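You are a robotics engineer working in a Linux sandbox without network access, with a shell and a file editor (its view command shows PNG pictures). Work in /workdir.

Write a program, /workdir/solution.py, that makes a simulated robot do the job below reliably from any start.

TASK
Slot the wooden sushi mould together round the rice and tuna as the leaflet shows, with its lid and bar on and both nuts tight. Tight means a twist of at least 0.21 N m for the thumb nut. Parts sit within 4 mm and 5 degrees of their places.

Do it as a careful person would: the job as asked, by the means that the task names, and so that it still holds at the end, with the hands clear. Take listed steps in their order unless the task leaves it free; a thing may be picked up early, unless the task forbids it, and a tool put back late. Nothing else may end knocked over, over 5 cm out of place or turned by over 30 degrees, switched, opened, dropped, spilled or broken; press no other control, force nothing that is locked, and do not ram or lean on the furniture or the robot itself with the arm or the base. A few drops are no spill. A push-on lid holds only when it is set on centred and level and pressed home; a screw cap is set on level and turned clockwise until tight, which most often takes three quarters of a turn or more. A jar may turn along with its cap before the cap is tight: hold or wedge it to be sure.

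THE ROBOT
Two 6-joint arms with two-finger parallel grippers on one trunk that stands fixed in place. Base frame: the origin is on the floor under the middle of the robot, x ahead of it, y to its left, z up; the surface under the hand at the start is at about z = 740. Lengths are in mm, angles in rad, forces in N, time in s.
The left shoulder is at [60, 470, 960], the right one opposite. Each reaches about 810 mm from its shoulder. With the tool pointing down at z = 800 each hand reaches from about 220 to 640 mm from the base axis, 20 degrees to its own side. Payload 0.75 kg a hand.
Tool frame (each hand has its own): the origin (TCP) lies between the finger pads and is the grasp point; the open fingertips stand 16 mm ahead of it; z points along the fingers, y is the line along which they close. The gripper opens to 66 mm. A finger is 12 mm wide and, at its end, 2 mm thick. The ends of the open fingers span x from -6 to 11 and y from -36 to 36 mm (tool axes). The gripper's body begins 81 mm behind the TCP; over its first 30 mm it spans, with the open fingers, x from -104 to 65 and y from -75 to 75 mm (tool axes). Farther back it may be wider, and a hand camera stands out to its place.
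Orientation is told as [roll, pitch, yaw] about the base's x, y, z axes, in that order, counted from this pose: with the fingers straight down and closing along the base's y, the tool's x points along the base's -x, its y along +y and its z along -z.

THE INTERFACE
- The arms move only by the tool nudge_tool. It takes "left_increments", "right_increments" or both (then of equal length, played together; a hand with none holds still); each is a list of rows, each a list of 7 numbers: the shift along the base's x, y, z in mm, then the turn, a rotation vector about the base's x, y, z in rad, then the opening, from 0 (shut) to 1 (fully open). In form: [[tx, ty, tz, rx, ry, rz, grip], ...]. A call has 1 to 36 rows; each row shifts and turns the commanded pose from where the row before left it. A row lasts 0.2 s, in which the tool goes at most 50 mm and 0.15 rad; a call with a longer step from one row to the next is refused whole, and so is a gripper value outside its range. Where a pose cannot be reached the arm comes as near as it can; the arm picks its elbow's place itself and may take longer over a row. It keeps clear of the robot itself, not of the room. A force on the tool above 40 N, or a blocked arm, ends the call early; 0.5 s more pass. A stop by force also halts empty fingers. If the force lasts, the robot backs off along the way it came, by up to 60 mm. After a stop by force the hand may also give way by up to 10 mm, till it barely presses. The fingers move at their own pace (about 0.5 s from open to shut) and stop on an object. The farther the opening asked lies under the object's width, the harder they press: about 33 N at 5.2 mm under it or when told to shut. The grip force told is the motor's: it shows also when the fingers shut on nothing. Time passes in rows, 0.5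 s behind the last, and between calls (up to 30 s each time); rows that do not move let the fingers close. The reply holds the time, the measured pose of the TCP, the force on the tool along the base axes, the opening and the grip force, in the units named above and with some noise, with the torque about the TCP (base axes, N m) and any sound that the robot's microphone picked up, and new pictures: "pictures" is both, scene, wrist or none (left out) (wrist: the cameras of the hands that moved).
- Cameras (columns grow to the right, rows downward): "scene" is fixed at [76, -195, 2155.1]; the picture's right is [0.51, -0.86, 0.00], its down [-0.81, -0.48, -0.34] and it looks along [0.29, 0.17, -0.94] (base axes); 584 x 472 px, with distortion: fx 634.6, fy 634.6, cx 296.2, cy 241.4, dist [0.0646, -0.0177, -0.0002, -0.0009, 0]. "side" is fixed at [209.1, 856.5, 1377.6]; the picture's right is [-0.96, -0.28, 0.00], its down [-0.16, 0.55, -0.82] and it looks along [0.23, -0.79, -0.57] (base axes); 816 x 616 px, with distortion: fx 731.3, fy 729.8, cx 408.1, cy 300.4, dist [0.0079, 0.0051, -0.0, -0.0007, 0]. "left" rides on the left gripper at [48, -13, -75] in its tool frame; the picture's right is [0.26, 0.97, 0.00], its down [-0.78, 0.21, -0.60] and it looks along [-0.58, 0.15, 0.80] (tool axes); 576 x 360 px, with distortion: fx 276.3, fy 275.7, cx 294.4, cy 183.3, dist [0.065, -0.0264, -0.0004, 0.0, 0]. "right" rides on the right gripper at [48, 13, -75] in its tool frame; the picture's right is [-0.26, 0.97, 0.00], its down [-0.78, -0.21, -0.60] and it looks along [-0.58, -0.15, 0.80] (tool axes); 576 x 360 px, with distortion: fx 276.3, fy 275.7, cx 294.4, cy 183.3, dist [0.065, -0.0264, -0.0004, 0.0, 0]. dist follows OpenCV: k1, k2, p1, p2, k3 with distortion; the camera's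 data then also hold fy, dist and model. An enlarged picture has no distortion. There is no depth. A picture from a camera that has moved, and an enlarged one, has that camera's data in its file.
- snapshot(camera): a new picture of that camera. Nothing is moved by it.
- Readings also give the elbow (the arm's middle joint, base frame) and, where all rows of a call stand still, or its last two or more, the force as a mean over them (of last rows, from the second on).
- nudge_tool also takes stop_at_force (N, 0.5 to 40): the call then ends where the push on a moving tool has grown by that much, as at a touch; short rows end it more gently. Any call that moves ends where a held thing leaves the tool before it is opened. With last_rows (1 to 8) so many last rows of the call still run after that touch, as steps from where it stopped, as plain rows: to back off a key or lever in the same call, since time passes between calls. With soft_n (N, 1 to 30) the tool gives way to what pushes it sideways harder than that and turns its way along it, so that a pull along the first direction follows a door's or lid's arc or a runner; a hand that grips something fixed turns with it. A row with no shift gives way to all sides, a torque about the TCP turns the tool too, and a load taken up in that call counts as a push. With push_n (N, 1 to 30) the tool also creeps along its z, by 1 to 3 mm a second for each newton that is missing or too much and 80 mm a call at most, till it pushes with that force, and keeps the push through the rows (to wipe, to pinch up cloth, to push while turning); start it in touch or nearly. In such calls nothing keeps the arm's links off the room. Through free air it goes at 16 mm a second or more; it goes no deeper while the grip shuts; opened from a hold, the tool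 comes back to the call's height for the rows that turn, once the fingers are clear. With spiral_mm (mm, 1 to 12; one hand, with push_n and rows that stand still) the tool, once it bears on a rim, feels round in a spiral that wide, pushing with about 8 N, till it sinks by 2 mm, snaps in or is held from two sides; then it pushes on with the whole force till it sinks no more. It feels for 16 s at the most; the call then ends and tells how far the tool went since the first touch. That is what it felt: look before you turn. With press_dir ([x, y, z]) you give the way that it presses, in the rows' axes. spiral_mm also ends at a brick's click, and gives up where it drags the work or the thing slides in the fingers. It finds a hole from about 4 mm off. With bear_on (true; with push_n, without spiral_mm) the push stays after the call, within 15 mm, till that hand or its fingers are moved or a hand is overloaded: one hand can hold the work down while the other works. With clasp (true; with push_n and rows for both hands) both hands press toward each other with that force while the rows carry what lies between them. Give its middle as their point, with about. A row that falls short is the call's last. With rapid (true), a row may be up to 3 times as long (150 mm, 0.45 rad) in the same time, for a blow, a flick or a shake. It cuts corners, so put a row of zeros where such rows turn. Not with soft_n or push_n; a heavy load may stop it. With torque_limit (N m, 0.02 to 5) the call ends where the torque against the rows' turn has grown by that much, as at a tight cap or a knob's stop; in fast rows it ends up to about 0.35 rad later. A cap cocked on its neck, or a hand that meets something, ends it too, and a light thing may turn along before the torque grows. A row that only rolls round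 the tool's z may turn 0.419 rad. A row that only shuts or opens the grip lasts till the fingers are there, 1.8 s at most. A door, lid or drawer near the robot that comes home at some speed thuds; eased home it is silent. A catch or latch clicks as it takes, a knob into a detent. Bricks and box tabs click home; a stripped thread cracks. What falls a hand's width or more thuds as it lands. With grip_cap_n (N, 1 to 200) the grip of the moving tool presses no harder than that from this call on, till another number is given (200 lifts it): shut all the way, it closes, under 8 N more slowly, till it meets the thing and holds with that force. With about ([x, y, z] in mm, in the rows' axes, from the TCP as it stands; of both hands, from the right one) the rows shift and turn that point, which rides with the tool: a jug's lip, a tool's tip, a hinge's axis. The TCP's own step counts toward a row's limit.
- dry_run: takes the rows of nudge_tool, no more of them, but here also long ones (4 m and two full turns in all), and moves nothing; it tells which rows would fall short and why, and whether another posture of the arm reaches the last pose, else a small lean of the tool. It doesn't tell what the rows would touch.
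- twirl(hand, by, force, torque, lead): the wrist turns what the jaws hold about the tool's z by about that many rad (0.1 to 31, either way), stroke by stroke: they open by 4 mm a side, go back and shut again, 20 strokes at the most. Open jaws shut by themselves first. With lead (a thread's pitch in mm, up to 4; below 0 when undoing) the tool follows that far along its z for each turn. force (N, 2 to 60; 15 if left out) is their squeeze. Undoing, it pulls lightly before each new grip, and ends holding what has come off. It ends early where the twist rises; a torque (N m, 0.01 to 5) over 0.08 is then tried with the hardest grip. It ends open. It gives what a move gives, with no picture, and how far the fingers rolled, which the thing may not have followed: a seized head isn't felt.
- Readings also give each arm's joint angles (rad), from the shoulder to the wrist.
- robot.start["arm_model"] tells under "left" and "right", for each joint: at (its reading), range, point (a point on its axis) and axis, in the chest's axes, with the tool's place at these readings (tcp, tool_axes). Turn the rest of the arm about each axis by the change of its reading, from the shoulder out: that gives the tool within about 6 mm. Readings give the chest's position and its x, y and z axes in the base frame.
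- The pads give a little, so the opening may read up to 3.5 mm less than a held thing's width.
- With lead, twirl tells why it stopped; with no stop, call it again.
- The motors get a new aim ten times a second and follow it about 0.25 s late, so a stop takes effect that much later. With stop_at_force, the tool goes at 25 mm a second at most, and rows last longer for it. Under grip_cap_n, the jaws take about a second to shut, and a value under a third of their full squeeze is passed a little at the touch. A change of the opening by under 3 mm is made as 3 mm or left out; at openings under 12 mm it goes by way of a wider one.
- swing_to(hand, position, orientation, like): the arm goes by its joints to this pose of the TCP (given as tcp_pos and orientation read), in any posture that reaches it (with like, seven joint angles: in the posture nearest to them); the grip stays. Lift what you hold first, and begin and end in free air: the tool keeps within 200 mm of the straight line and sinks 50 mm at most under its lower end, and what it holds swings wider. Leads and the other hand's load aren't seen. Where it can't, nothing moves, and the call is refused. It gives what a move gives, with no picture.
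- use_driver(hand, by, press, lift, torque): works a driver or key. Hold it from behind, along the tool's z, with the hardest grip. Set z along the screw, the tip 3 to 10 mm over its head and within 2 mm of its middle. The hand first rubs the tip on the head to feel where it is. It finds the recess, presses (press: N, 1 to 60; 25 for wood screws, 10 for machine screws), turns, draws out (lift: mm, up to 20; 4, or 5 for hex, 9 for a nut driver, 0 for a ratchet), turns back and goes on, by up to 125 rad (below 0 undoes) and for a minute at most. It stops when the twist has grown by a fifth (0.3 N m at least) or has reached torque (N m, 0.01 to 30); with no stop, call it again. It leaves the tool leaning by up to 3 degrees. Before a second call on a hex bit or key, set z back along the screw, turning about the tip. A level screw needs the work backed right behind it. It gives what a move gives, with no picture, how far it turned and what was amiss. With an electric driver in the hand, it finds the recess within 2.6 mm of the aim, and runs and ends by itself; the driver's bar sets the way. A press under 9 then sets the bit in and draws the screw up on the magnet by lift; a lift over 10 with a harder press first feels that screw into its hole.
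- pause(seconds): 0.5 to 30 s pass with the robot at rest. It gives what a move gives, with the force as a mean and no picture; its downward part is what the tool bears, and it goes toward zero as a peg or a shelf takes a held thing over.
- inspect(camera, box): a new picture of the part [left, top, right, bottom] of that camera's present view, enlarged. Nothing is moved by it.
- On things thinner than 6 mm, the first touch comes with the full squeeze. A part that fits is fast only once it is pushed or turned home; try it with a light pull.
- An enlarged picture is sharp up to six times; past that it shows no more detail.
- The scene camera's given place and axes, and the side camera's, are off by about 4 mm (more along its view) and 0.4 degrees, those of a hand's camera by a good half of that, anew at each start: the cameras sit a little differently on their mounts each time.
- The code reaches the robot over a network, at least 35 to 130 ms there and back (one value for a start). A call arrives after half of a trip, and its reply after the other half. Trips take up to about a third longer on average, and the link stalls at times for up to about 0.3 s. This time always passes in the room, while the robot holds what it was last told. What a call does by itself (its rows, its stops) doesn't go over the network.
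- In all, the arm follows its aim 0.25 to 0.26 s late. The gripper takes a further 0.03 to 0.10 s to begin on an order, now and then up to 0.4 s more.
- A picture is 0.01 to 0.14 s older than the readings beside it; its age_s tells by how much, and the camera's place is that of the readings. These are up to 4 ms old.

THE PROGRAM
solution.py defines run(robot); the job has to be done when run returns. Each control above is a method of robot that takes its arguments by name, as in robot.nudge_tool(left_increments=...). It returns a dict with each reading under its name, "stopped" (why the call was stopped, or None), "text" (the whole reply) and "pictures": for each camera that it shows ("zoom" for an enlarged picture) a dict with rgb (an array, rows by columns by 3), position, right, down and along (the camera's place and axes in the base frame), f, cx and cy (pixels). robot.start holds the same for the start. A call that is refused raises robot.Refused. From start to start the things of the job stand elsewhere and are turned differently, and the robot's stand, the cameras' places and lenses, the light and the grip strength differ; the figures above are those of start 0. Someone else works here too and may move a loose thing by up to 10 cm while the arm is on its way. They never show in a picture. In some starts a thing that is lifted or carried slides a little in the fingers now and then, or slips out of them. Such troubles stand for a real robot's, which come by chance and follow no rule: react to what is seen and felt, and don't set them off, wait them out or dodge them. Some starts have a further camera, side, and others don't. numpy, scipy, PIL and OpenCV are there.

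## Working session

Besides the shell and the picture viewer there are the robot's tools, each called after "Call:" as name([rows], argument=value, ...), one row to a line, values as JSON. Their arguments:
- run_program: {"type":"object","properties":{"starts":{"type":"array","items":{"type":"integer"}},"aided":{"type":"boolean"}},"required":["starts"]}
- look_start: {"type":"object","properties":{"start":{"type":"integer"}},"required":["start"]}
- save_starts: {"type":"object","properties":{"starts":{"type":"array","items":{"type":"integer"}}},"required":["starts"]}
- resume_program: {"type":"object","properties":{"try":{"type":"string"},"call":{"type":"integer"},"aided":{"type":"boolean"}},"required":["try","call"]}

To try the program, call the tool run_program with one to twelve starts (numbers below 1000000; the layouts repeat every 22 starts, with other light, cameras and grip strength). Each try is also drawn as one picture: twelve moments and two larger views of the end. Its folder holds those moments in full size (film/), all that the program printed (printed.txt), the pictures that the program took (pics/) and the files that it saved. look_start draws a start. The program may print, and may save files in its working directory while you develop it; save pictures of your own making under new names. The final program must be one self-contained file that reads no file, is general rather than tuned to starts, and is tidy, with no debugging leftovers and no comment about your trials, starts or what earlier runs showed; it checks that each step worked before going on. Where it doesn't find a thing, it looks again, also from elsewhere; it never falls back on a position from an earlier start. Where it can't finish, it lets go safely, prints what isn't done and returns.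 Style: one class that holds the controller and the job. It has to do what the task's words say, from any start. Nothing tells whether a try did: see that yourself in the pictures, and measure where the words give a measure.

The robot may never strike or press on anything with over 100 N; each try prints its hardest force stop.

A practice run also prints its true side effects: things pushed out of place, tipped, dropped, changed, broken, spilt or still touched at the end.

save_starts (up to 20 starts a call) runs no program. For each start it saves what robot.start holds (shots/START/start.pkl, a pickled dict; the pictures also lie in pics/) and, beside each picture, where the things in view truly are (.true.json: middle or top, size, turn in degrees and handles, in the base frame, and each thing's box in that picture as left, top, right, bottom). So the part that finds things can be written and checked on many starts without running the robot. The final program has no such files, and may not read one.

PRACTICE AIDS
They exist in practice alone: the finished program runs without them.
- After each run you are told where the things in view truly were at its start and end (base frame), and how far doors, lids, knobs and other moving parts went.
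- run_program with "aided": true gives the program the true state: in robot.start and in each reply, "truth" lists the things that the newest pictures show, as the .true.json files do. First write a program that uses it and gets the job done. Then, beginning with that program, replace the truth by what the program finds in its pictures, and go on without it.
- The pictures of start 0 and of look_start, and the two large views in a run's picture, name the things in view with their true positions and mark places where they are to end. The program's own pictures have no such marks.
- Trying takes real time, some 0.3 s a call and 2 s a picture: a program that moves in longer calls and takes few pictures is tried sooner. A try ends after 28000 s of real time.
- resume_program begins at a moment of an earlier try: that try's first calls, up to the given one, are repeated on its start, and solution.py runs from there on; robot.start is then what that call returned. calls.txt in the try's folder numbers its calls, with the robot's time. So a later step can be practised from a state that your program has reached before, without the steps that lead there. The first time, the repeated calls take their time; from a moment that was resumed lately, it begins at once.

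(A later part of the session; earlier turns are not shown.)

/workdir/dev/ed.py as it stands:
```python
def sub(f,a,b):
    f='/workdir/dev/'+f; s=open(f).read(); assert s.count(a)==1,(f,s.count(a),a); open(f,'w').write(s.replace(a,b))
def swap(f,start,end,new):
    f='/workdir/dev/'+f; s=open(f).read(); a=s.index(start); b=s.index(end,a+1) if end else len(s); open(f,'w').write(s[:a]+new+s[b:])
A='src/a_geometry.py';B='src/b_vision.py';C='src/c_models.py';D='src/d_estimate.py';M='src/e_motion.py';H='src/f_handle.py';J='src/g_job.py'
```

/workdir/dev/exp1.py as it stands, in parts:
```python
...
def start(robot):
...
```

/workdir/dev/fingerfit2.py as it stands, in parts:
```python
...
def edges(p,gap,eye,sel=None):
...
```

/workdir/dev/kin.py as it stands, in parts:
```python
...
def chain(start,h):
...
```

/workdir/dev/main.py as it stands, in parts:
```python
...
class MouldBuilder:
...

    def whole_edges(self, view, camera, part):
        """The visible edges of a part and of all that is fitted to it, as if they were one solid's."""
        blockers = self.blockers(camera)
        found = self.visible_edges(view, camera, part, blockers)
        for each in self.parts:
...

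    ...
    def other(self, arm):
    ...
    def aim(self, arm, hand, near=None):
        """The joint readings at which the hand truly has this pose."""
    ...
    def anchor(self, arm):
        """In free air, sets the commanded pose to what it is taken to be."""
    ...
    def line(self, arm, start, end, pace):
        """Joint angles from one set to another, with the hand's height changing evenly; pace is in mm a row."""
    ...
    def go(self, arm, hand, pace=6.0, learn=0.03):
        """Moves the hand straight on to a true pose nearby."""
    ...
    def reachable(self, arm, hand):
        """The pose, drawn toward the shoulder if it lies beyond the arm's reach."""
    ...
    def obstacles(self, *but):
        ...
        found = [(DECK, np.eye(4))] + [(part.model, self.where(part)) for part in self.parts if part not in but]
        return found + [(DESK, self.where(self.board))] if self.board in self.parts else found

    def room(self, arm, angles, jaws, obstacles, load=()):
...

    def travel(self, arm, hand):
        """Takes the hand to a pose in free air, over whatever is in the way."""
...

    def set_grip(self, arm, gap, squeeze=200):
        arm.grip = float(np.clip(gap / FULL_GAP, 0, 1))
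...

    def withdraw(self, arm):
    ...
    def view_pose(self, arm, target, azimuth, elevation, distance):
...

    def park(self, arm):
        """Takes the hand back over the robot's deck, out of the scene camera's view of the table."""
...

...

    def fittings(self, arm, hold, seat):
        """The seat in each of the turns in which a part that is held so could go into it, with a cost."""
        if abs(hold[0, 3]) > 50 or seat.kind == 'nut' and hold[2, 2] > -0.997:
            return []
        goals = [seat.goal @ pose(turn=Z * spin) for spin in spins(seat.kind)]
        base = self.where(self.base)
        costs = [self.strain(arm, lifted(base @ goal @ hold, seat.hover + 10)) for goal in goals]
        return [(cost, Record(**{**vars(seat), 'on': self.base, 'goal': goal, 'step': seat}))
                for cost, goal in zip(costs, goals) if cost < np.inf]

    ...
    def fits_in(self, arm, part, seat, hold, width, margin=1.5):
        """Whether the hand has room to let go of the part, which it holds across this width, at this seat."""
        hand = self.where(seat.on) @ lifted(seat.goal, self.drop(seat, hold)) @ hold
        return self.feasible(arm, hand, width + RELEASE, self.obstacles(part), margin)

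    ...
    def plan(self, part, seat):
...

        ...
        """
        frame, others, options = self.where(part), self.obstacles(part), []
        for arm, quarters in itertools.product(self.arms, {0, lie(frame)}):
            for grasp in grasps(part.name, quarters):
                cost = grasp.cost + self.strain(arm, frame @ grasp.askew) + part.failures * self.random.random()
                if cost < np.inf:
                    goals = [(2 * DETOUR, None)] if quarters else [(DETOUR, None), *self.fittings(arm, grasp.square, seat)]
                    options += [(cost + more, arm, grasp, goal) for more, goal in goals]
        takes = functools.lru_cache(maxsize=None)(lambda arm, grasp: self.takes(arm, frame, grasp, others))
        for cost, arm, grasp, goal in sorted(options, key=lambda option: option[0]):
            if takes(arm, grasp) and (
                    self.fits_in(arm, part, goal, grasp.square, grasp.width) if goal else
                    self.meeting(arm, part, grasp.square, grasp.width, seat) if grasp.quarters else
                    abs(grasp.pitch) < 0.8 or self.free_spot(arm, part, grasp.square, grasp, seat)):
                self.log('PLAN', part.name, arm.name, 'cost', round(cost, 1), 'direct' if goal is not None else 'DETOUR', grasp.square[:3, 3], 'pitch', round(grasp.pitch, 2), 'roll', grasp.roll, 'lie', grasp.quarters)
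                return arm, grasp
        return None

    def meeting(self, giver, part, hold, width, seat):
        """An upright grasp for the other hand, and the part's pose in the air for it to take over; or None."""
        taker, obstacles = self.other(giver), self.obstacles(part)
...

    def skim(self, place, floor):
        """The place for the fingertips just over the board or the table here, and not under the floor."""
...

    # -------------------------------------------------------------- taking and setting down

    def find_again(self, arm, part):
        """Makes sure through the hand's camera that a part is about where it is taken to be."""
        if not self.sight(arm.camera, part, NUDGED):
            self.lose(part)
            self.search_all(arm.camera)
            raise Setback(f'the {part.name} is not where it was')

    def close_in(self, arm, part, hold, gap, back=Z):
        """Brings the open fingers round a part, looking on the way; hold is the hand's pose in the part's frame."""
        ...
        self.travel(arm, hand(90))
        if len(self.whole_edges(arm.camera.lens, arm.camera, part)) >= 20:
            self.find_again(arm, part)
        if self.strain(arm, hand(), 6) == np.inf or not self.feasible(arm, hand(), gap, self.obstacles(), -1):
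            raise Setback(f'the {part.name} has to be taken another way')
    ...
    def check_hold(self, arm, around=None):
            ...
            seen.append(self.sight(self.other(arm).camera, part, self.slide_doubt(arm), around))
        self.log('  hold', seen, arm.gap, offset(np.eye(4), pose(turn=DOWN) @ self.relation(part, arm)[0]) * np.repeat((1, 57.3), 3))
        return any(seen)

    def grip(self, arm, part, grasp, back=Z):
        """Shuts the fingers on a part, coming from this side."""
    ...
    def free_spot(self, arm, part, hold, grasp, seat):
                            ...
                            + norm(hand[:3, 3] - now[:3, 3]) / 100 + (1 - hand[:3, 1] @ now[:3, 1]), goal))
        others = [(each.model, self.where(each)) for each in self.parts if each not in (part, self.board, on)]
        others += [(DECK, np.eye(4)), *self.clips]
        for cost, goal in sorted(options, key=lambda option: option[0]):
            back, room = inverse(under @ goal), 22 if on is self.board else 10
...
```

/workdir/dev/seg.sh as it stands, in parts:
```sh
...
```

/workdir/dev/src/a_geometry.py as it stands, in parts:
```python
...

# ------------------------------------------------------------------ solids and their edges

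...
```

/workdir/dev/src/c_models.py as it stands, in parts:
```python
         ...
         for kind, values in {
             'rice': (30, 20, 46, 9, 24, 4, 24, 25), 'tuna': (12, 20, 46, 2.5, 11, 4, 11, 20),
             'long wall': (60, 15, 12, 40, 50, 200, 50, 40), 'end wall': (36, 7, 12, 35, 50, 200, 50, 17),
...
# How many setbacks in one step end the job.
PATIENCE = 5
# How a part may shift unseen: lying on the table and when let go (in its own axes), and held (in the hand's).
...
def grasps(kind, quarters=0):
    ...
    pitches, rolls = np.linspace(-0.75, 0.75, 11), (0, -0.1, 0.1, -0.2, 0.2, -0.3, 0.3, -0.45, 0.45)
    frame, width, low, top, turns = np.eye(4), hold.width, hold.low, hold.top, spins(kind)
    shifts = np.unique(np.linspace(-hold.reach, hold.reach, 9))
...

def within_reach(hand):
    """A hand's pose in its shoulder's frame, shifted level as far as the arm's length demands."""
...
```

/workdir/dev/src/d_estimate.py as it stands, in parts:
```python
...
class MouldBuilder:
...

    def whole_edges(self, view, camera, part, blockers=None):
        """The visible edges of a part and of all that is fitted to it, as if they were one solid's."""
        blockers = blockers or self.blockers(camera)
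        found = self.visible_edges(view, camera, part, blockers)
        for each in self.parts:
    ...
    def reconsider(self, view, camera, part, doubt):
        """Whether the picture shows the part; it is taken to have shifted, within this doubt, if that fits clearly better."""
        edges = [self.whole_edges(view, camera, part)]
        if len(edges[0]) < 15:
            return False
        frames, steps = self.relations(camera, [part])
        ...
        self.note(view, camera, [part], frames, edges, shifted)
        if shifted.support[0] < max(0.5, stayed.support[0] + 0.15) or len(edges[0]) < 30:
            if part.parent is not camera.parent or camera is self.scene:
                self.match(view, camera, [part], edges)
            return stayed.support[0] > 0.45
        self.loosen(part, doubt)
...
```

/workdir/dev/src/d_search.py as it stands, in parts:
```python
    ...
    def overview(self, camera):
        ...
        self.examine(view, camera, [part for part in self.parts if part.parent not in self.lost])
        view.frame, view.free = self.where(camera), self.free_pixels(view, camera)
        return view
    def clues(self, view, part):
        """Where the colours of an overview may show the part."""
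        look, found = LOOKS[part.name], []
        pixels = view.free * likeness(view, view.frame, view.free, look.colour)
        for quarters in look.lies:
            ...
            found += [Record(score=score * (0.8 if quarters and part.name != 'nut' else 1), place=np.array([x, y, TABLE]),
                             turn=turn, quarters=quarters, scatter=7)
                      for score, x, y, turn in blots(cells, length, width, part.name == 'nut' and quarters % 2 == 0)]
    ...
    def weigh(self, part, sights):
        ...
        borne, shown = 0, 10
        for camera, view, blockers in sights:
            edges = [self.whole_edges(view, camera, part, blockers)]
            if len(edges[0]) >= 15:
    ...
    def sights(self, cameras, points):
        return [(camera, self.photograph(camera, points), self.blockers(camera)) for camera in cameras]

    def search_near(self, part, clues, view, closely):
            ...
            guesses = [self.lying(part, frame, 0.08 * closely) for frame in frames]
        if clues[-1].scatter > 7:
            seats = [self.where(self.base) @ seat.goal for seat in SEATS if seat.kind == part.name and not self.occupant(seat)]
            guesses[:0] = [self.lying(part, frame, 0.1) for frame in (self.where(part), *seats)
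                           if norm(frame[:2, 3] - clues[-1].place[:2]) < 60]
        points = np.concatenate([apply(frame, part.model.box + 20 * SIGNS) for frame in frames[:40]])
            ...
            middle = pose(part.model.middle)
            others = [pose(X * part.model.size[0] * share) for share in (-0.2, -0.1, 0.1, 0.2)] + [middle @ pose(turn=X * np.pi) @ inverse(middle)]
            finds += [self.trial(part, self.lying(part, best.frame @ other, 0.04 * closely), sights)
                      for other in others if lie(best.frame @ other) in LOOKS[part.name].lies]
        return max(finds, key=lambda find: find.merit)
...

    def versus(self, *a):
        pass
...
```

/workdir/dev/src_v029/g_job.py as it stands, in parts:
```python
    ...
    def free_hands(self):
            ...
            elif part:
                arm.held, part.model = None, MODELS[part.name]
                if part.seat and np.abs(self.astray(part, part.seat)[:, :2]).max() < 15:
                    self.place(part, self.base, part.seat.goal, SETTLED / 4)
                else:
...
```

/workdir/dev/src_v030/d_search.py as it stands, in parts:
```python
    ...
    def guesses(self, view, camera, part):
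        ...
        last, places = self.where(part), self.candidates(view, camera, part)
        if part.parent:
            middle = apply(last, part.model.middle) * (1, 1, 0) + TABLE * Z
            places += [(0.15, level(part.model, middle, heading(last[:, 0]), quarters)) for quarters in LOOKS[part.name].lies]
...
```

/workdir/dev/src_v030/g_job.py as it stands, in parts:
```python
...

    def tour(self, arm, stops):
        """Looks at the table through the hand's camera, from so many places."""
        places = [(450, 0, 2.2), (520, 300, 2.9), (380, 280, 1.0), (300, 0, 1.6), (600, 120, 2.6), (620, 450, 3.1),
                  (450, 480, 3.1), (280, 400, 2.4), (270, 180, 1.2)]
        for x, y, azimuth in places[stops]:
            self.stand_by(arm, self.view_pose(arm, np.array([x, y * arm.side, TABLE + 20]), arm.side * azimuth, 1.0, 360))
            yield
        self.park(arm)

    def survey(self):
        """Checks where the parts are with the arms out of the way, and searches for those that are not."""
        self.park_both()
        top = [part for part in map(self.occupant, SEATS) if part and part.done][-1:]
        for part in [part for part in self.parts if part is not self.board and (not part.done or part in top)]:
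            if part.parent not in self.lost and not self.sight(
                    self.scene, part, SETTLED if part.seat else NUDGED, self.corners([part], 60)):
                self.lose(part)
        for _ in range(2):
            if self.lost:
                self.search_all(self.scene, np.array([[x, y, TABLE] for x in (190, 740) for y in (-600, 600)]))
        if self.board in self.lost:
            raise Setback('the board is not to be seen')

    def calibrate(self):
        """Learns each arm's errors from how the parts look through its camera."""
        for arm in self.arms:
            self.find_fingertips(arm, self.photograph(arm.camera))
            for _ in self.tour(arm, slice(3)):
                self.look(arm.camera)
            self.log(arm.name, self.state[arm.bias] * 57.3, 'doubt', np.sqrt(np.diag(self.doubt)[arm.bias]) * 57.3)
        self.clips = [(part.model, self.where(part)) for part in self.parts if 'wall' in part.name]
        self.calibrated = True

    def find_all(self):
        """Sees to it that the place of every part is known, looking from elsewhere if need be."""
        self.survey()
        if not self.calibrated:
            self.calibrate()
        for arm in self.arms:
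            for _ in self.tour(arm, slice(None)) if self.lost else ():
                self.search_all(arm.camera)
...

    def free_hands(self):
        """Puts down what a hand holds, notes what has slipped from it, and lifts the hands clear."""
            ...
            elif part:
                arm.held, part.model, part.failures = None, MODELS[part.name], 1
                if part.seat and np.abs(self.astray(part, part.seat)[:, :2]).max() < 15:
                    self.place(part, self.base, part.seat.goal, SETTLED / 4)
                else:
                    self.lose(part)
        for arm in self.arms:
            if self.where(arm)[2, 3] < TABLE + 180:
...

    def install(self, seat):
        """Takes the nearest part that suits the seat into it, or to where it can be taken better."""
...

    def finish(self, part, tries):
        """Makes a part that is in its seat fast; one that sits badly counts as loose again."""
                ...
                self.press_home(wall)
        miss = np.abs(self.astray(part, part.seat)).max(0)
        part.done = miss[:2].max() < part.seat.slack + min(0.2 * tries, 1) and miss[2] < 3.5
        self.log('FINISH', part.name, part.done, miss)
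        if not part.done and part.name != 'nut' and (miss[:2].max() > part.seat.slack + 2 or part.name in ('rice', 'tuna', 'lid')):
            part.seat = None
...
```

```bash
cd /workdir; cat > /tmp/e2.py <<'E'
import sys; sys.path.insert(0,'/workdir/dev')
from ed import *
S='src/d_search.py'
# --- search
sub(S,"""        look, found = LOOKS[part.name], []
        pixels =""","""        look, last, found = LOOKS[part.name], heading(self.where(part)[:, 0]), []
        pixels =""")
sub(S,"turn=turn, quarters=quarters, scatter=7)","turn=last + wrap(turn - last, np.pi), quarters=quarters, scatter=7)")
sub(S,"""        if clues[-1].scatter > 7:
""","""        if part.parent:
""")
sub(S,"if norm(frame[:2, 3] - clues[-1].place[:2]) < 60]","if norm(frame[:2, 3] - clues[-1].place[:2]) < 80]")
sub(S,"""            others = [pose(X * part.model.size[0] * share) for share in (-0.2, -0.1, 0.1, 0.2)] + [middle @ pose(turn=X * np.pi) @ inverse(middle)]
""","""            others = [pose(X * part.model.size[0] * share) for share in (-0.2, -0.1, 0.1, 0.2)]
            others.append(middle @ pose(turn=X * np.pi) @ inverse(middle))
""")
sub(S,"""    def versus(self, *a):""",'''    def displaced(self, part, sights):
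        """Whether the pictures fit the part clearly better when it is shifted along its length."""
        stays, *others = (self.trial(part, self.lying(part, self.where(part) @ pose(X * part.model.size[0] * share)), sights).merit
                          for share in (0, -0.1, 0.1, -0.2, 0.2, -0.3, 0.3, -0.4, 0.4))
        self.log('  displaced?', stays, np.round(others, 2).tolist())
        return max(others) > max(stays + 0.08, FAIR)

    def versus(self, *a):''')
sub(D,"""        if shifted.support[0] < max(0.5, stayed.support[0] + 0.15) or len(edges[0]) < 30:
""","""        if (part.parent is self.board and part.name not in ('base', 'nut') and max(stayed.support, shifted.support) < 0.7
                and self.displaced(part, [(camera, view, None)])):
            return False
        if shifted.support[0] < max(0.5, stayed.support[0] + 0.15) or len(edges[0]) < 30:
""")
# --- motion
sub(M,"""        return found + [(DESK, self.where(self.board))] if self.board in self.parts else found
""","""        fixed = [(DESK, np.eye(4)), *self.clips] if self.board in self.parts else []
        return found + [(model, self.where(self.board) @ frame) for model, frame in fixed]
""")
swap(M,"    def travel(","    def set_grip(",'''    def low_route(self, arm, start, end):
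        """Poses that take a loaded hand from one to another, as low and as seldom over other things as can be."""
        swept = np.unwrap([heading(forward(arm.chain, angles)[0][:, 1]) for angles in np.linspace(arm.angles, self.aim(arm, end), 12)])
        yaw, share = swept[-1] - swept[0], np.linspace(0, 1, 25)
        tilt = rotvec(pose(turn=-Z * yaw) @ end @ inverse(start))
        turns = np.array([(pose(turn=Z * yaw * each) @ pose(turn=tilt * each) @ start)[:3, :3] for each in share])
        load = apply(self.relation(arm, arm.held)[0], arm.held.model.probes[::3])
        points = np.r_[load, fingers(round(arm.gap)).probes[::5], HAND_BODY.probes[::3], [WRIST]] @ turns.transpose(0, 2, 1)
        relief = widened(self.relief(arm.held), 22)

        def follow(bends):
            curves = bent(np.r_[start[:2, 3], 0], np.r_[end[:2, 3], 200], bends, len(share))
            places, stages = curves * (1, 1, 0), (curves[..., 2] / 200 * (len(share) - 1)).round().astype(int).clip(0, len(share) - 1)
            swept = points[stages] + places[..., None, :]
            ground = over(relief, swept)
            places[..., 2] = (ground - swept[..., 2]).max(-1) + 25
            falls = places[..., 2] + swept[..., :len(load), 2].min(-1) - TABLE
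            risks = falls / 40 + 4 * (ground[..., :len(load)] > self.where(self.board)[2, 3] + 12).mean(-1)
            risks += ((abs(norm(swept[..., -1, :] + places * Z - arm.shoulder) - 425) - 140).clip(0) / 10) ** 2
            steps = norm(np.diff(places, axis=1)) + 100 * abs(np.diff(share[stages]) * yaw)
            return (steps * (risks[:, 1:] + risks[:, :-1])).sum(1), places, stages, steps

        _, places, stages, steps = (each[0] for each in follow(least(lambda bends: follow(bends)[0], np.full(6, 80.0), self.random)[None]))
        places[[0, -1], 2] = np.maximum(places[[0, -1], 2], (start[2, 3], end[2, 3]))
        gone = np.r_[0, np.cumsum(norm(np.diff(places[:, :2], axis=0)) + 100 * abs(np.diff(share[stages]) * yaw))]
        places[:, 2] = (places[:, 2] - abs(gone[:, None] - gone)).max(1)
        return [pose(place, turn) for place, turn in zip(places, turns[stages])]

    def routes(self, arm, start, end):
        """Ways over the table from one pose to another, as joint angles: for a load first a low one, then ever higher ones."""
        if arm.held:
            route = [arm.angles]
            for frame in self.low_route(arm, start, end):
                route.append(self.aim(arm, self.reachable(arm, frame), route[-1]))
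            if np.abs(np.diff([*route, self.aim(arm, end)], axis=0)).max() < 1:
                yield route[1:]
        for rise in range(0, 181, 30):
            height = max(start[2, 3], end[2, 3]) + rise
            up, down = (self.aim(arm, self.reachable(arm, lifted(frame, height - frame[2, 3])), near)
                        for frame, near in ((start, arm.angles), (end, self.aim(arm, end))))
            yield [up, *self.line(arm, up, down, 25)]
            if height > 1030:
                return

    def travel(self, arm, hand):
        """Takes the hand to a pose in free air, past whatever is in the way."""
        hand, obstacles = self.reachable(arm, hand), self.obstacles(arm.held) + self.arm_solids(self.other(arm))
        load, options = [(arm.held.model, self.relation(arm, arm.held)[0])] if arm.held else [], []
        for route in self.routes(arm, self.where(arm), hand):
            options.append((min(self.room(arm, angles, None, obstacles, load) for angles in route), route))
            if options[-1][0] > 18:
                break
        room, route = max(options, key=lambda option: option[0])
        self.log('travel', arm.name, hand[:3, 3], 'room', round(room), 'try', len(options), np.array([(self.where(arm.parent) @ forward(arm.chain, q + self.state[arm.bias])[0])[:3, 3] for q in route[::4]]).round().astype(int).tolist() if arm.held else '')
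        path = [arm.target]
        for angles in route:
            path += self.line(arm, path[-1], angles, 32)
        if not self.follow(arm, path[1:] + self.line(arm, path[-1], self.aim(arm, hand), 14)):
            raise Setback(f'the {arm.name} arm was stopped on its way')
        if not arm.anchored:
            self.anchor(arm)

''')
sub(M,"""    def park(self, arm):""",'''    def look_from(self, arm, target):
        """Takes the hand to where its camera sees this point, and the scene camera still does."""
        obstacles, eye = self.obstacles() + self.arm_solids(self.other(arm)), self.where(self.scene)[:3, 3]
        options = []
        for swing, stance in itertools.product(np.linspace(-1.5, 1.5, 7), ((0.9, 330), (0.7, 450), (0.55, 600))):
            hand = self.view_pose(arm, target, heading(arm.shoulder - target) + swing, *stance)
            options.append((self.strain(arm, hand) + abs(swing) + stance[1] / 100 + self.random.random(), hand))
        for cost, hand in sorted(options, key=lambda option: option[0]):
            if cost < np.inf and self.feasible(arm, hand, FULL_GAP, obstacles, 24) and not any(
                    hides(model, apply(inverse(frame), eye), apply(inverse(frame), [target]), 50)
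                    for model, frame in self.arm_solids(arm, self.aim(arm, hand))):
                return self.stand_by(arm, hand)
        return self.park(arm)

    def park(self, arm):''')
sub(A,"""# ------------------------------------------------------------------ solids""",'''def bent(start, end, bends, count):
    """Points along curves from start to end; each row of bends tells how one of them bulges near either end."""
    share = np.linspace(0, 1, count)[:, None]
    return start + share * (end - start) + np.c_[3 * share * (1 - share) ** 2, 3 * share ** 2 * (1 - share)] @ bends.reshape(-1, 2, 3)


def least(costs, scatter, random):
    """The numbers, within about this scatter of zero, that cost least; costs takes many rows of them at once."""
    middle = 0 * scatter
    for _ in range(6):
        tries = middle + scatter * random.standard_normal((120, len(scatter)))
        best = tries[np.argsort(costs(tries))[:15]]
        middle, scatter = best.mean(0), best.std(0) + 3
    return best[0]


# ------------------------------------------------------------------ solids''')
# --- handling
swap(H,"    def find_again(","    def close_in(",'''    def find_again(self, arm, part):
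        """Makes sure through the hand's camera that a part is about where it is taken to be."""
        if not self.sight(arm.camera, part, NUDGED):
            part.doubtful = True
            raise Setback(f'the {part.name} is not where it was')

''')
sub(H,"""        self.log('  hold', seen,""","""            if not any(seen):
                self.find_in_hand(arm)
        self.log('  hold', seen,""")
sub(H,"""    def grip(self, arm, part, grasp, back=Z):""",'''    def find_in_hand(self, arm):
        """Looks whether the held part has slid or swung far in the fingers."""
        part, frame, tips = arm.held, self.relation(arm, arm.held)[0], pose(FINGERTIP)
        sights = self.sights([self.other(arm).camera], self.corners([part], 60)) + self.sights([arm.camera], None)
        frames = [tips @ pose(turn=Y * swing) @ inverse(tips) @ frame @ pose(X * shift)
                  for swing in np.linspace(-1.1, 1.1, 11) for shift in (-30, -15, 0, 15, 30)]
        best = max((self.trial(part, (arm, each, carried(each) @ SLID @ carried(each).T), sights) for each in frames),
                   key=lambda find: find.merit)
        self.log('  IN HAND', best.merit, offset(frame, best.guess[1]) * np.repeat((1, 57.3), 3))
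        if best.merit > FAIR:
            self.place(part, *best.guess)
            raise Setback(f'the {part.name} has swung in the fingers')

    def grip(self, arm, part, grasp, back=Z):''')
E
python /tmp/e2.py
```

```text
(no output)
```

```bash
cd /workdir; bash dev/seg.sh 030_start19 285 700 "trial|candid|ready|travel|scene" 170 | head -70; echo; bash dev/seg.sh 030_start23 610 1000 "trial|candid|ready|travel|scene" 170 | head -30
```

```text
[286] p72 left tun65/81 tun69/81  ERR[ 1.3 0.7 -0.7] yaw -0.0 tilt 11.1/11
[286] hold [np.True_] 44.2 [ -6.6 -0. -18.9 66.3 -0. 167.3]
[286] pic 73 left boa86/40 bar51/20 tun71/81 |
[289] DROP tuna [580.8 141.1 827.9]
[294] SETBACK the tuna has slipped from the fingers
[294] MARK setback0 call 179
[294] LOST tuna
[327] LOST tuna
[327] pic 87 left boa90/58 bar69/127 |
[327] FOUND tuna left [586.5 146. 766. ] support 0.68 up [0.49, 0.2, 0.85]
[327] SHOVE tuna left [526. 154.7 767.5] [-0. -0.4 -0.9] [54.8 -4.8 0. ]
[335] pic 88 left tun68/127 |
[335] p89 left tun67/101 tun73/101  ERR[1.1 0.5 0.7] yaw -0.4 tilt 31.9/32
[342] p90 left tun60/95 tun60/95  ERR[1.2 0.3 0.5] yaw -0.4 tilt 31.8/32
[345] p91 left tun57/62 tun56/62  ERR[1.3 0.3 0.4] yaw -0.4 tilt 31.9/32
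[345] close_in [-0.3 0.5 0.9]
[349] p92 left tun68/62 tun59/62  ERR[1.3 0.2 0.3] yaw -0.5 tilt 31.9/32
[349] close_in [ 0.6 -0.1 0.9]
[363] LOST tuna
[363] pic 93 left boa82/75 bar14/76 | boa85/75 |
[363] SETBACK the tuna is not where it was
[363] pic 94 left tun32/127 | tun45/132 | tun35/127 |
[363] MARK setback1 call 220
[379] LOST bar
[396] LOST tuna
[396] pic 110 left boa85/74 bar69/102 |
[396] FOUND tuna left [625.7 142.5 765. ] support 0.67 up [0.49, 0.15, 0.86]
[396] SETBACK no hand can take the tuna
[396] pic 111 left tun65/125 | tun42/130 | tun41/122 | tun67/131 |
[396] MARK setback2 call 244
[428] LOST tuna
[428] pic 123 left boa86/73 bar70/100 |
[428] FOUND tuna left [624.6 143.4 764.6] support 0.69 up [0.5, 0.14, 0.86]
[428] SETBACK no hand can take the tuna
[428] pic 124 left tun66/126 | tun39/130 | tun44/123 | tun69/129 |
[428] MARK setback3 call 264
[460] LOST tuna
[460] pic 136 left boa86/74 bar67/101 |
[460] FOUND tuna left [623.9 143.6 764.4] support 0.69 up [0.51, 0.14, 0.85]
[460] SETBACK no hand can take the tuna
[460] pic 137 left tun69/124 |
[460] MARK setback4 call 284

[613] DROP long wall [ 427.3 -196.9 904.4]
[615] SOUND thud
[619] SETBACK the long wall has slipped from the fingers
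[619] MARK setback3 call 381
[619] LOST long wall
[646] LOST long wall
[646] pic 198 right boa78/198 bas57/175 bar71/46 ric79/21 end43/89 end52/83 tun68/28 nut63/44 | boa78/198 bas57/175 bar74/46 ric79/21 end55/83 tun67/28 nut64/44 |
[646] pic 199 right lon41/288 | lon26/280 | lon23/295 | lon74/286 | lon18/231 |
[646] pic 200 right lon52/300 |
[646] pic 201 right lon30/220 |
[646] pic 202 right lon21/272 | lon74/271 | lon31/213 | lon55/279 |
[646] FOUND long wall right [ 472.8 -216.1 758.4] support 0.74 up [0.97, 0.02, -0.25]
[646] SHOVE long wall right [ 483.5 -338.8 766.3] [ 0. 0. -1.] [-3.1 34.9 0. ]
[662] pic 203 right lon37/209 |
[662] p204 right lon72/200 lon68/200  ERR[ 1.6 -0.1 0.5] yaw 0.3 tilt 104.7/105
[670] pic 205 right boa60/116 nut74/107 | ERR[ 1.6 -0.1 0.5] yaw 0.3 tilt 104.7/105
[670] LOST long wall
[670] pic 206 right boa65/118 nut70/107 |
[670] pic 207 right
[670] pic 208 right
[670] SETBACK the long wall is not where it was
[670] pic 209 right
[670] MARK setback4 call 418
[706] LOST long wall
[706] pic 226 right boa80/193 bas60/166 bar75/43 ric85/20 end42/86 end50/82 tun69/23 nut70/48 | boa77/193 bas61/166 bar73/43 ric77/20 end50/82 tun70/23 nut65/48 |
[706] pic 227 right lon76/277 | lon28/276 | lon29/296 | lon75/288 | lon23/242 |
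[706] pic 228 right lon50/299 |
[706] pic 229 right lon29/230 |
[706] pic 230 right lon31/285 | lon75/270 | lon26/234 | lon55/278 |
[706] FOUND long wall right [ 472.9 -216. 757.9] support 0.75 up [0.97, 0.03, -0.25]
```

```bash
cd /workdir; cat > /tmp/e3.py <<'E'
import sys; sys.path.insert(0,'/workdir/dev')
from ed import *
S='src/d_search.py'
# no stored blockers
swap(D,"    def whole_edges(","        found = self.visible_edges",'''    def whole_edges(self, view, camera, part):
        """The visible edges of a part and of all that is fitted to it, as if they were one solid's."""
        blockers = self.blockers(camera)
''')
sub(D,"[(camera, view, None)]","[(camera, view)]")
sub(S,"""        for camera, view, blockers in sights:
            edges = [self.whole_edges(view, camera, part, blockers)]""","""        for camera, view in sights:
            edges = [self.whole_edges(view, camera, part)]""")
sub(S,"return [(camera, self.photograph(camera, points), self.blockers(camera)) for camera in cameras]","return [(camera, self.photograph(camera, points)) for camera in cameras]")
sub(D,'''"""Whether the picture shows the part; it is taken to have shifted, within this doubt, if that fits clearly better."""''',
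'''"""Whether the picture shows the part; None if too little of it is in view.

        The part is taken to have shifted, within this doubt, if that fits clearly better.
        """''')
sub(D,"""        if len(edges[0]) < 15:
            return False""","""        if len(edges[0]) < 15:
            return None""")
sub(D,"return stayed.support[0] > 0.45","return bool(stayed.support[0] > 0.45)")
sub(S,"view.frame, view.free = self.where(camera), self.free_pixels(view, camera)","view.frame, view.free = self.where(camera), self.free_pixels(view, camera)")
sub(H,"if not self.sight(arm.camera, part, NUDGED):","if self.sight(arm.camera, part, NUDGED) is False:")
sub(H,"""        if len(self.whole_edges(arm.camera.lens, arm.camera, part)) >= 20:
            self.find_again(arm, part)
""","""        self.find_again(arm, part)
""")
# grasps
sub(C,"'rice': (30, 20, 46","'rice': (20, 6, 46")
swap(C,"    frame, width, low, top, turns = np.eye(4)","def within_reach(",'''    frame, width, lows, top, turns = np.eye(4), hold.width, {hold.low, max(hold.low, hold.top - 6 / ('wall' in kind or 0.1))}, hold.top, spins(kind)
    shifts = np.unique(np.linspace(-hold.reach, hold.reach, 9))
    if quarters:
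        width, top = np.roll((round(MODELS[kind].size[1]), hold.body), quarters).tolist()
        frame = pose(Z * hold.body / 2, -X * quarters * np.pi / 2) @ pose(-Z * top / 2)
        lows, shifts = {max(top - 16, 3), top - 6}, {0, -hold.aside, hold.aside, -hold.reach, hold.reach}
        turns = (0, np.pi) if quarters % 2 else turns
    elif kind == 'nut':
        pitches, rolls = np.linspace(-1.5, 1.5, 21), (0,)
    for spin, pitch, roll, shift, low in itertools.product(turns, pitches, rolls, shifts, lows):
        height, tips = low + 2.5 * abs(pitch) + abs(roll) * (width + OPENING) / 2, FINGERTIP
        if roll and height + abs(roll) * width / 2 > top - 2:
            continue
        if kind == 'nut' and not quarters:
            height, tips = 9.5, FINGERTIP * (min(abs(pitch) / 0.3, 1), 0, 1) - 5.5 * Z
        askew, square = (frame @ pinch((shift, 0, height), spin, pitch, each) @ pose(-tips) for each in (roll, 0))
        cost = 4 * pitch ** 2 + 15 * abs(roll) + abs(shift) / hold.lever + 9 * (low > min(lows))
        found += [Record(askew=askew, square=square, pitch=pitch, roll=roll, width=width, quarters=quarters,
                         aside=abs(shift) >= hold.aside, gap=width + opening, cost=cost + OPENING - opening)
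                  for opening in ((OPENING,) if roll else (OPENING, OPENING // 2))]
    return found


''')
sub(C,"""    frame, width, lows, top, turns = np.eye(4), hold.width, {hold.low, max(hold.low, hold.top - 6 / ('wall' in kind or 0.1))}, hold.top, spins(kind)
    shifts = np.unique(np.linspace(-hold.reach, hold.reach, 9))
""","""    frame, width, top, turns = np.eye(4), hold.width, hold.top, spins(kind)
    lows, shifts = {hold.low, top - 5.5 if 'wall' in kind else hold.low}, np.unique(np.linspace(-hold.reach, hold.reach, 9))
""")
swap(H,"        frame, others, options = self.where(part), self.obstacles(part), []","    def meeting(",'''        frame, others, options = self.where(part), self.obstacles(part), []
        for arm, quarters in itertools.product(self.arms, {0, lie(frame)}):
            for grasp in grasps(part.name, quarters):
                cost = grasp.cost + self.strain(arm, frame @ grasp.askew) + part.failures * self.random.random()
                if cost < np.inf and (frame @ grasp.askew)[2, 2] < 0.1:
                    goals = [(4 * DETOUR, 'aside'), *[(2 * DETOUR, 'over')] * grasp.aside] if quarters else [
                        (DETOUR, 'aside'), *self.fittings(arm, grasp.square, seat)]
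                    options += [(cost + more, arm, grasp, goal) for more, goal in goals]
        takes = functools.lru_cache(maxsize=None)(lambda arm, grasp: self.takes(arm, frame, grasp, others))
        for cost, arm, grasp, goal in sorted(options, key=lambda option: option[0]):
            if takes(arm, grasp) and (
                    self.meeting(arm, part, grasp.square, grasp.width, seat) if goal == 'over' else
                    self.free_spot(arm, part, grasp.square, grasp, seat) if goal == 'aside' else
                    self.fits_in(arm, part, goal, grasp.square, grasp.width)):
                self.log('PLAN', part.name, arm.name, 'cost', round(cost, 1), goal if isinstance(goal, str) else 'direct', grasp.square[:3, 3], 'pitch', round(grasp.pitch, 2), 'roll', grasp.roll, 'lie', grasp.quarters, 'gap', grasp.gap)
                return arm, grasp, goal == 'over'
        return None

''')
swap(H,"    def skim(","    # -------------------------------------------------------------- taking and",'''    def pushes(self, part):
        """Ways to push a part through its middle past all else, the best first, as (direction, length, its pose then)."""
        frame, model = self.where(part), part.model
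        flat, middle = level(model, Z, heading(frame[:, 0]), lie(frame))[:3, :3], apply(frame, model.middle)
        # A part that leans on the board's edge is best pushed up on to it.
        downhill = frame[:3, :3] @ flat[2] * (1, 1, 0)
        leans = norm(downhill) > 0.1
        others, found = self.obstacles(part, *[self.board] * int(leans)), []
        ways = [pose(turn=Z * turn)[:3, 0] for turn in np.arange(72) * np.pi / 36]
        ways = [way for way in ways if part.name == 'nut' or abs(way @ flat)[np.argmax(abs(way @ flat) / model.size)] > 0.88]
        for way, length in itertools.product(ways, (35, 55, 75)):
            rooms = [min(separation(model, other, inverse(pose(way * gone + 3 * Z) @ frame) @ place) for other, place in others)
                     for gone in np.linspace(length, 8, 4)]
            if min(rooms) > -1:
                cost = length + 150 * leans * way @ unit(downhill) + norm(middle + way * length - (430, 0, TABLE)) / 2
                found.append((cost + 20 * self.random.random(), way, length))
        found.sort(key=lambda push: push[0])
        if not found:
            return []
        ends = settle(model, np.array([middle + way * length for _, way, length in found]), np.array([flat] * len(found)),
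                      self.relief(part), self.random)
        return [(way, length, end) for (_, way, length), end in zip(found, ends)]

    def pushing(self, part, way, length):
        """An arm, and the poses in which its shut fingers push a part so, skimming over what is there; or None."""
        frame, others, ground = self.where(part), self.obstacles(part), widened(self.relief(part), 8)
        middle = apply(frame, part.model.middle)
        places = middle + np.outer(np.arange(-abs(part.model.size * (way @ frame[:3, :3])).sum() / 2 - 40, length, 2.5), way)
        places[:, 2] = np.maximum(over(ground, places[None])[0] + 3, (middle[2] + 5) * (part.name == 'lid' and not lie(frame)))
        for pitch, spin in itertools.product((0, 0.3, -0.3, 0.45, -0.45, 0.6, -0.6), spins('nut')[::4]):
            hands = [pinch(place, heading(way) + spin, pitch) @ pose(-FINGERTIP) for place in places]
            gaps = np.array([separation(fingers(0), part.model, inverse(hand) @ frame) for hand in hands])
            if gaps.min() < -1.5 and gaps[0] > 5:
                hands = hands[np.argmax(gaps < 5) - 1:][:round(length / 2.5) + 4]
                hands = [lifted(hand, max(hands[3][2, 3] - 9 - hand[2, 3], 0)) for hand in hands]
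                for arm in self.arms:
                    if all(self.strain(arm, hand) < 5 and self.feasible(arm, hand, 0, others, blunt=2.0) for hand in hands[::3]):
                        return arm, hands
        return None

    def shove(self, part):
        """Pushes a part that no hand can take to where one can, or failing that, elsewhere."""
        others, pushes = self.obstacles(part), self.pushes(part)
        plain = [grasp for grasp in grasps(part.name, lie(self.where(part))) if not grasp.roll and grasp.cost < 6]
        plain = [plain[index] for index in self.random.permutation(len(plain))[:16]]
        good = (push for push in pushes if any(
            self.strain(arm, push[2] @ grasp.askew) < 5 and self.takes(arm, push[2], grasp, others, 6)
            for grasp in plain for arm in self.arms))
        for way, length, end in itertools.chain(good, pushes):
            if found := self.pushing(part, way, length):
                break
        else:
            raise Setback(f'no hand can take the {part.name}')
        (arm, hands), back = found, inverse(self.where(part))
        self.log('SHOVE', part.name, arm.name, hands[0][:3, 3], hands[0][:3, 2], way * length)
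        self.watch(self.other(arm))
        self.close_in(arm, part, back @ hands[0], 0)
        self.follow(arm, [self.aim(arm, self.where(part) @ back @ hand, arm.target) for hand in hands], 0.005)
        self.go(arm, pose(8 * Z - 8 * way) @ self.where(arm), pace=4)
        self.place(part, *self.lying(part, end))
        self.withdraw(arm)

''')
sub(H,"""        hand = self.where(seat.on) @ lifted(seat.goal, self.drop(seat, hold)) @ hold
        return self.feasible(arm, hand, width + RELEASE, self.obstacles(part), margin)""",
"""        goal = self.where(seat.on) @ lifted(seat.goal, self.drop(seat, hold))
        return (all(separation(part.model, each.model, inverse(goal) @ self.where(each)) > 0 for each in self.loose() if each is not part)
                and self.feasible(arm, goal @ hold, width + RELEASE, self.obstacles(part), margin))""")
sub(H,'"""Whether the hand has room to let go of the part, which it holds across this width, at this seat."""','"""Whether the seat is free, and the hand has room there to let go of the part, which it holds across this width."""')
sub(H,"""        others = [(each.model, self.where(each)) for each in self.parts if each not in (part, self.board, on)]
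        others += [(DECK, np.eye(4)), *self.clips]
""","""        others = [(model, frame) for model, frame in self.obstacles(part, self.board, on) if model is not DESK]
""")
sub(H,"""        costs = [self.strain(arm, lifted(base @ goal @ hold, seat.hover + 10)) for goal in goals]
        return [(cost, Record(**{**vars(seat), 'on': self.base, 'goal': goal, 'step': seat}))
                for cost, goal in zip(costs, goals) if cost < np.inf]""","""        costs = [(self.strain(arm, lifted(base @ turned.goal @ hold, seat.hover + 10)), turned) for turned in self.turns(seat)]
        return [(cost, turned) for cost, turned in costs if cost < np.inf]""")
sub(H,"""        goals = [seat.goal @ pose(turn=Z * spin) for spin in spins(seat.kind)]
        base = self.where(self.base)
""","""        base = self.where(self.base)
""")
sub(H,"""    def fittings(self""",'''    def turns(self, seat):
        """The seat in each of the turns in which a part can go into it."""
        return [Record(**{**vars(seat), 'on': self.base, 'goal': seat.goal @ pose(turn=Z * spin), 'step': seat})
                for spin in spins(seat.kind)]

    def fittings(self''')
sub(H,'"""The seat in each of the turns in which a part that is held so could go into it, with a cost."""','"""The turns of the seat that the arm reaches with a part that is held so, each with a cost."""')
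# job
swap(J,"    def tour(","    def free_hands(",'''    def tour(self, arm, stops):
        """Takes the hand's camera round the table, to so many places."""
        places = [(450, 0, 2.2), (520, 300, 2.9), (380, 280, 1.0), (300, 0, 1.6), (600, 120, 2.6), (620, 450, 3.1),
                  (450, 480, 3.1), (280, 400, 2.4), (270, 180, 1.2)]
        for x, y, azimuth in places[stops]:
            self.park(self.other(arm))
            self.stand_by(arm, self.view_pose(arm, np.array([x, y * arm.side, TABLE + 20]), arm.side * azimuth, 1.0, 360))
            yield arm.camera

    def calibrate(self):
        """Finds the parts through the scene camera, and learns each arm's errors from how they look through its own."""
        self.park_both()
        view = self.overview(self.scene)
        for part in list(self.lost):
            self.search(part, self.clues(view, part), view, closely=False)
            if self.board in self.lost:
                raise Setback('the board is not to be seen')
            view.frame, view.free = self.where(self.scene), self.free_pixels(view, self.scene)
        self.overview(self.scene)
        for arm in self.arms:
            self.find_fingertips(arm, self.photograph(arm.camera))
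            for camera in self.tour(arm, slice(3)):
                self.look(camera)
            self.log(arm.name, self.state[arm.bias] * 57.3, 'doubt', np.sqrt(np.diag(self.doubt)[arm.bias]) * 57.3)
        self.clips = [(CLIPS[part.name], self.relation(self.board, part)[0]) for part in self.parts if part.name in CLIPS]
        self.calibrated = True

    def track_down(self, part):
        """Looks closely for a lost part where it was last and where its colour shows, if need be from all round."""
        last, tried = self.where(part), []
        place = np.r_[apply(last, part.model.middle)[:2], TABLE]
        clues = [Record(score=0.3, place=place, turn=heading(last[:, 0]), quarters=lie(last), scatter=25)] * bool(part.parent)
        self.park_both()
        for camera in itertools.chain([self.scene], *(self.tour(arm, slice(None)) for arm in self.arms)):
            view = self.overview(camera)
            clues += [clue for clue in self.clues(view, part) if all(norm(clue.place - each.place) > 30 for each in tried)]
            self.search(part, clues, view, closely=True)
            clues, tried = [], tried + clues
            if part not in self.lost:
                break
        free = [turned for seat in SEATS if seat.kind == part.name and not self.occupant(seat) for turned in self.turns(seat)]
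        for seat in free if part in self.parts else ():
            if (np.abs(self.astray(part, seat)).max(0) < (seat.slack + 2, seat.slack + 2, max(seat.entry - 4, 4))).all():
                self.log('ADOPTED', part.name)
                self.attach(part, self.base)
                part.seat = seat

    def recheck(self):
        """Makes sure that the loosely fitting parts of the last steps still sit right."""
        done = [part for part in map(self.occupant, SEATS) if part and part.done]
        for part in [part for part in done[-3:] if part.seat.slack < 4]:
            for arm in self.arms:
                self.watch(arm)
            seen = [self.sight(camera, part, SETTLED, self.corners([part], 40))
                    for camera in (self.left.camera, self.right.camera, self.scene)]
            self.log('RECHECK', part.name, seen, np.abs(self.astray(part, part.seat)).max(0))
            part.doubtful = False in seen and True not in seen or not self.sits(part, 1.5)
        for part in done:
            if any(each.doubtful and each.name != part.name for each in done[:done.index(part)]):
                part.doubtful = True

    def find_all(self):
        """Sees to it that the place of every part is known."""
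        def find_missing():
            for part in [part for part in self.parts if part.doubtful or part.seat and not part.done]:
                self.lose(part)
            for part in [part for part in self.lost if part not in sought]:
                sought.append(part)
                self.track_down(part)

        sought, fresh = [], not self.calibrated
        if fresh:
            self.calibrate()
        find_missing()
        if not fresh:
            self.park_both()
            for part in [self.base, *self.loose()]:
                if part not in sought:
                    part.doubtful = self.sight(self.scene, part, NUDGED, self.corners([part], 60)) is False
            self.recheck()
            find_missing()

''')
sub(J,"""                arm.held, part.model, part.failures = None, MODELS[part.name], 1
                if part.seat and np.abs(self.astray(part, part.seat)[:, :2]).max() < 15:
                    self.place(part, self.base, part.seat.goal, SETTLED / 4)
                else:
                    self.lose(part)
""","""                arm.held, part.model = None, MODELS[part.name]
                self.lose(part)
""")
swap(J,"    def install(","    def finish(",'''    def loose(self):
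        return [part for part in self.parts if not part.seat and part not in (self.board, self.base)]

    def over_base(self, part, margin=0):
        points = apply(self.relation(self.base, part)[0], part.model.probes)
        return (np.abs(points[:, :2]) < self.base.model.high[:2] + margin).all(1).any()

    def sits(self, part, leeway):
        miss = np.abs(self.astray(part, part.seat)).max(0)
        self.log('  sits', part.name, miss)
        return miss[:2].max() < part.seat.slack + leeway and miss[2] < 3.5

    def install(self, seat):
        """Takes the nearest part that suits the seat into it, or to where it can be taken better.

        What lies loose on the mould comes first, and is put aside if it is not for this seat.
        """
        place = (self.where(self.base) @ seat.goal)[:3, 3]
        parts = sorted(filter(self.over_base, self.loose()), key=lambda each: -self.corners([each])[:, 2].mean())
        parts += sorted((part for part in self.loose() if part.name == seat.kind),
                        key=lambda each: norm(self.where(each)[:3, 3] - place) + 300 * each.failures)
        missing = [part.name for part in self.lost if part.parent and self.over_base(part, 30)] + [seat.kind] * (not parts)
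        if missing:
            raise Setback(f'the {missing[0]} is not to be found')
        part, suits = parts[0], parts[0].name == seat.kind
        seat = seat if suits else next(each for each in SEATS if each.kind == part.name)
        plan = self.plan(part, seat)
        part.failures, part.doubtful = part.failures + 1, True
        if not plan:
            self.shove(part)
            self.find_all()
            return
        arm, grasp, turning = plan
        self.watch(self.other(arm))
        self.pick(arm, part, grasp)
        part.failures, part.doubtful = 0, False
        arm = self.hand_over(arm, seat) if turning else arm
        if suits and not arm.grasp.quarters:
            self.deliver(arm, seat)
        else:
            self.put_aside(arm, seat)

''')
sub(J,"""        miss = np.abs(self.astray(part, part.seat)).max(0)
        part.done = miss[:2].max() < part.seat.slack + min(0.2 * tries, 1) and miss[2] < 3.5
        self.log('FINISH', part.name, part.done, miss)
""","""        miss = np.abs(self.astray(part, part.seat)).max(0)
        part.done = self.sits(part, min(0.2 * tries, 1))
        self.log('FINISH', part.name, part.done, miss)
""")
sub(C,"PATIENCE = 5","PATIENCE = 6")
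E
python /tmp/e3.py && python dev/build.py && python -c "
import sys; sys.path.insert(0,'dev'); import time; t=time.time(); import tools; print(time.time()-t)"; sed -n '/def find_all/,/def free_hands/p' dev/src/g_job.py | head -5
```

```text
1.0933547019958496
    def find_all(self):
        """Sees to it that the place of every part is known."""
        def find_missing():
            for part in [part for part in self.parts if part.doubtful or part.seat and not part.done]:
                self.lose(part)
```

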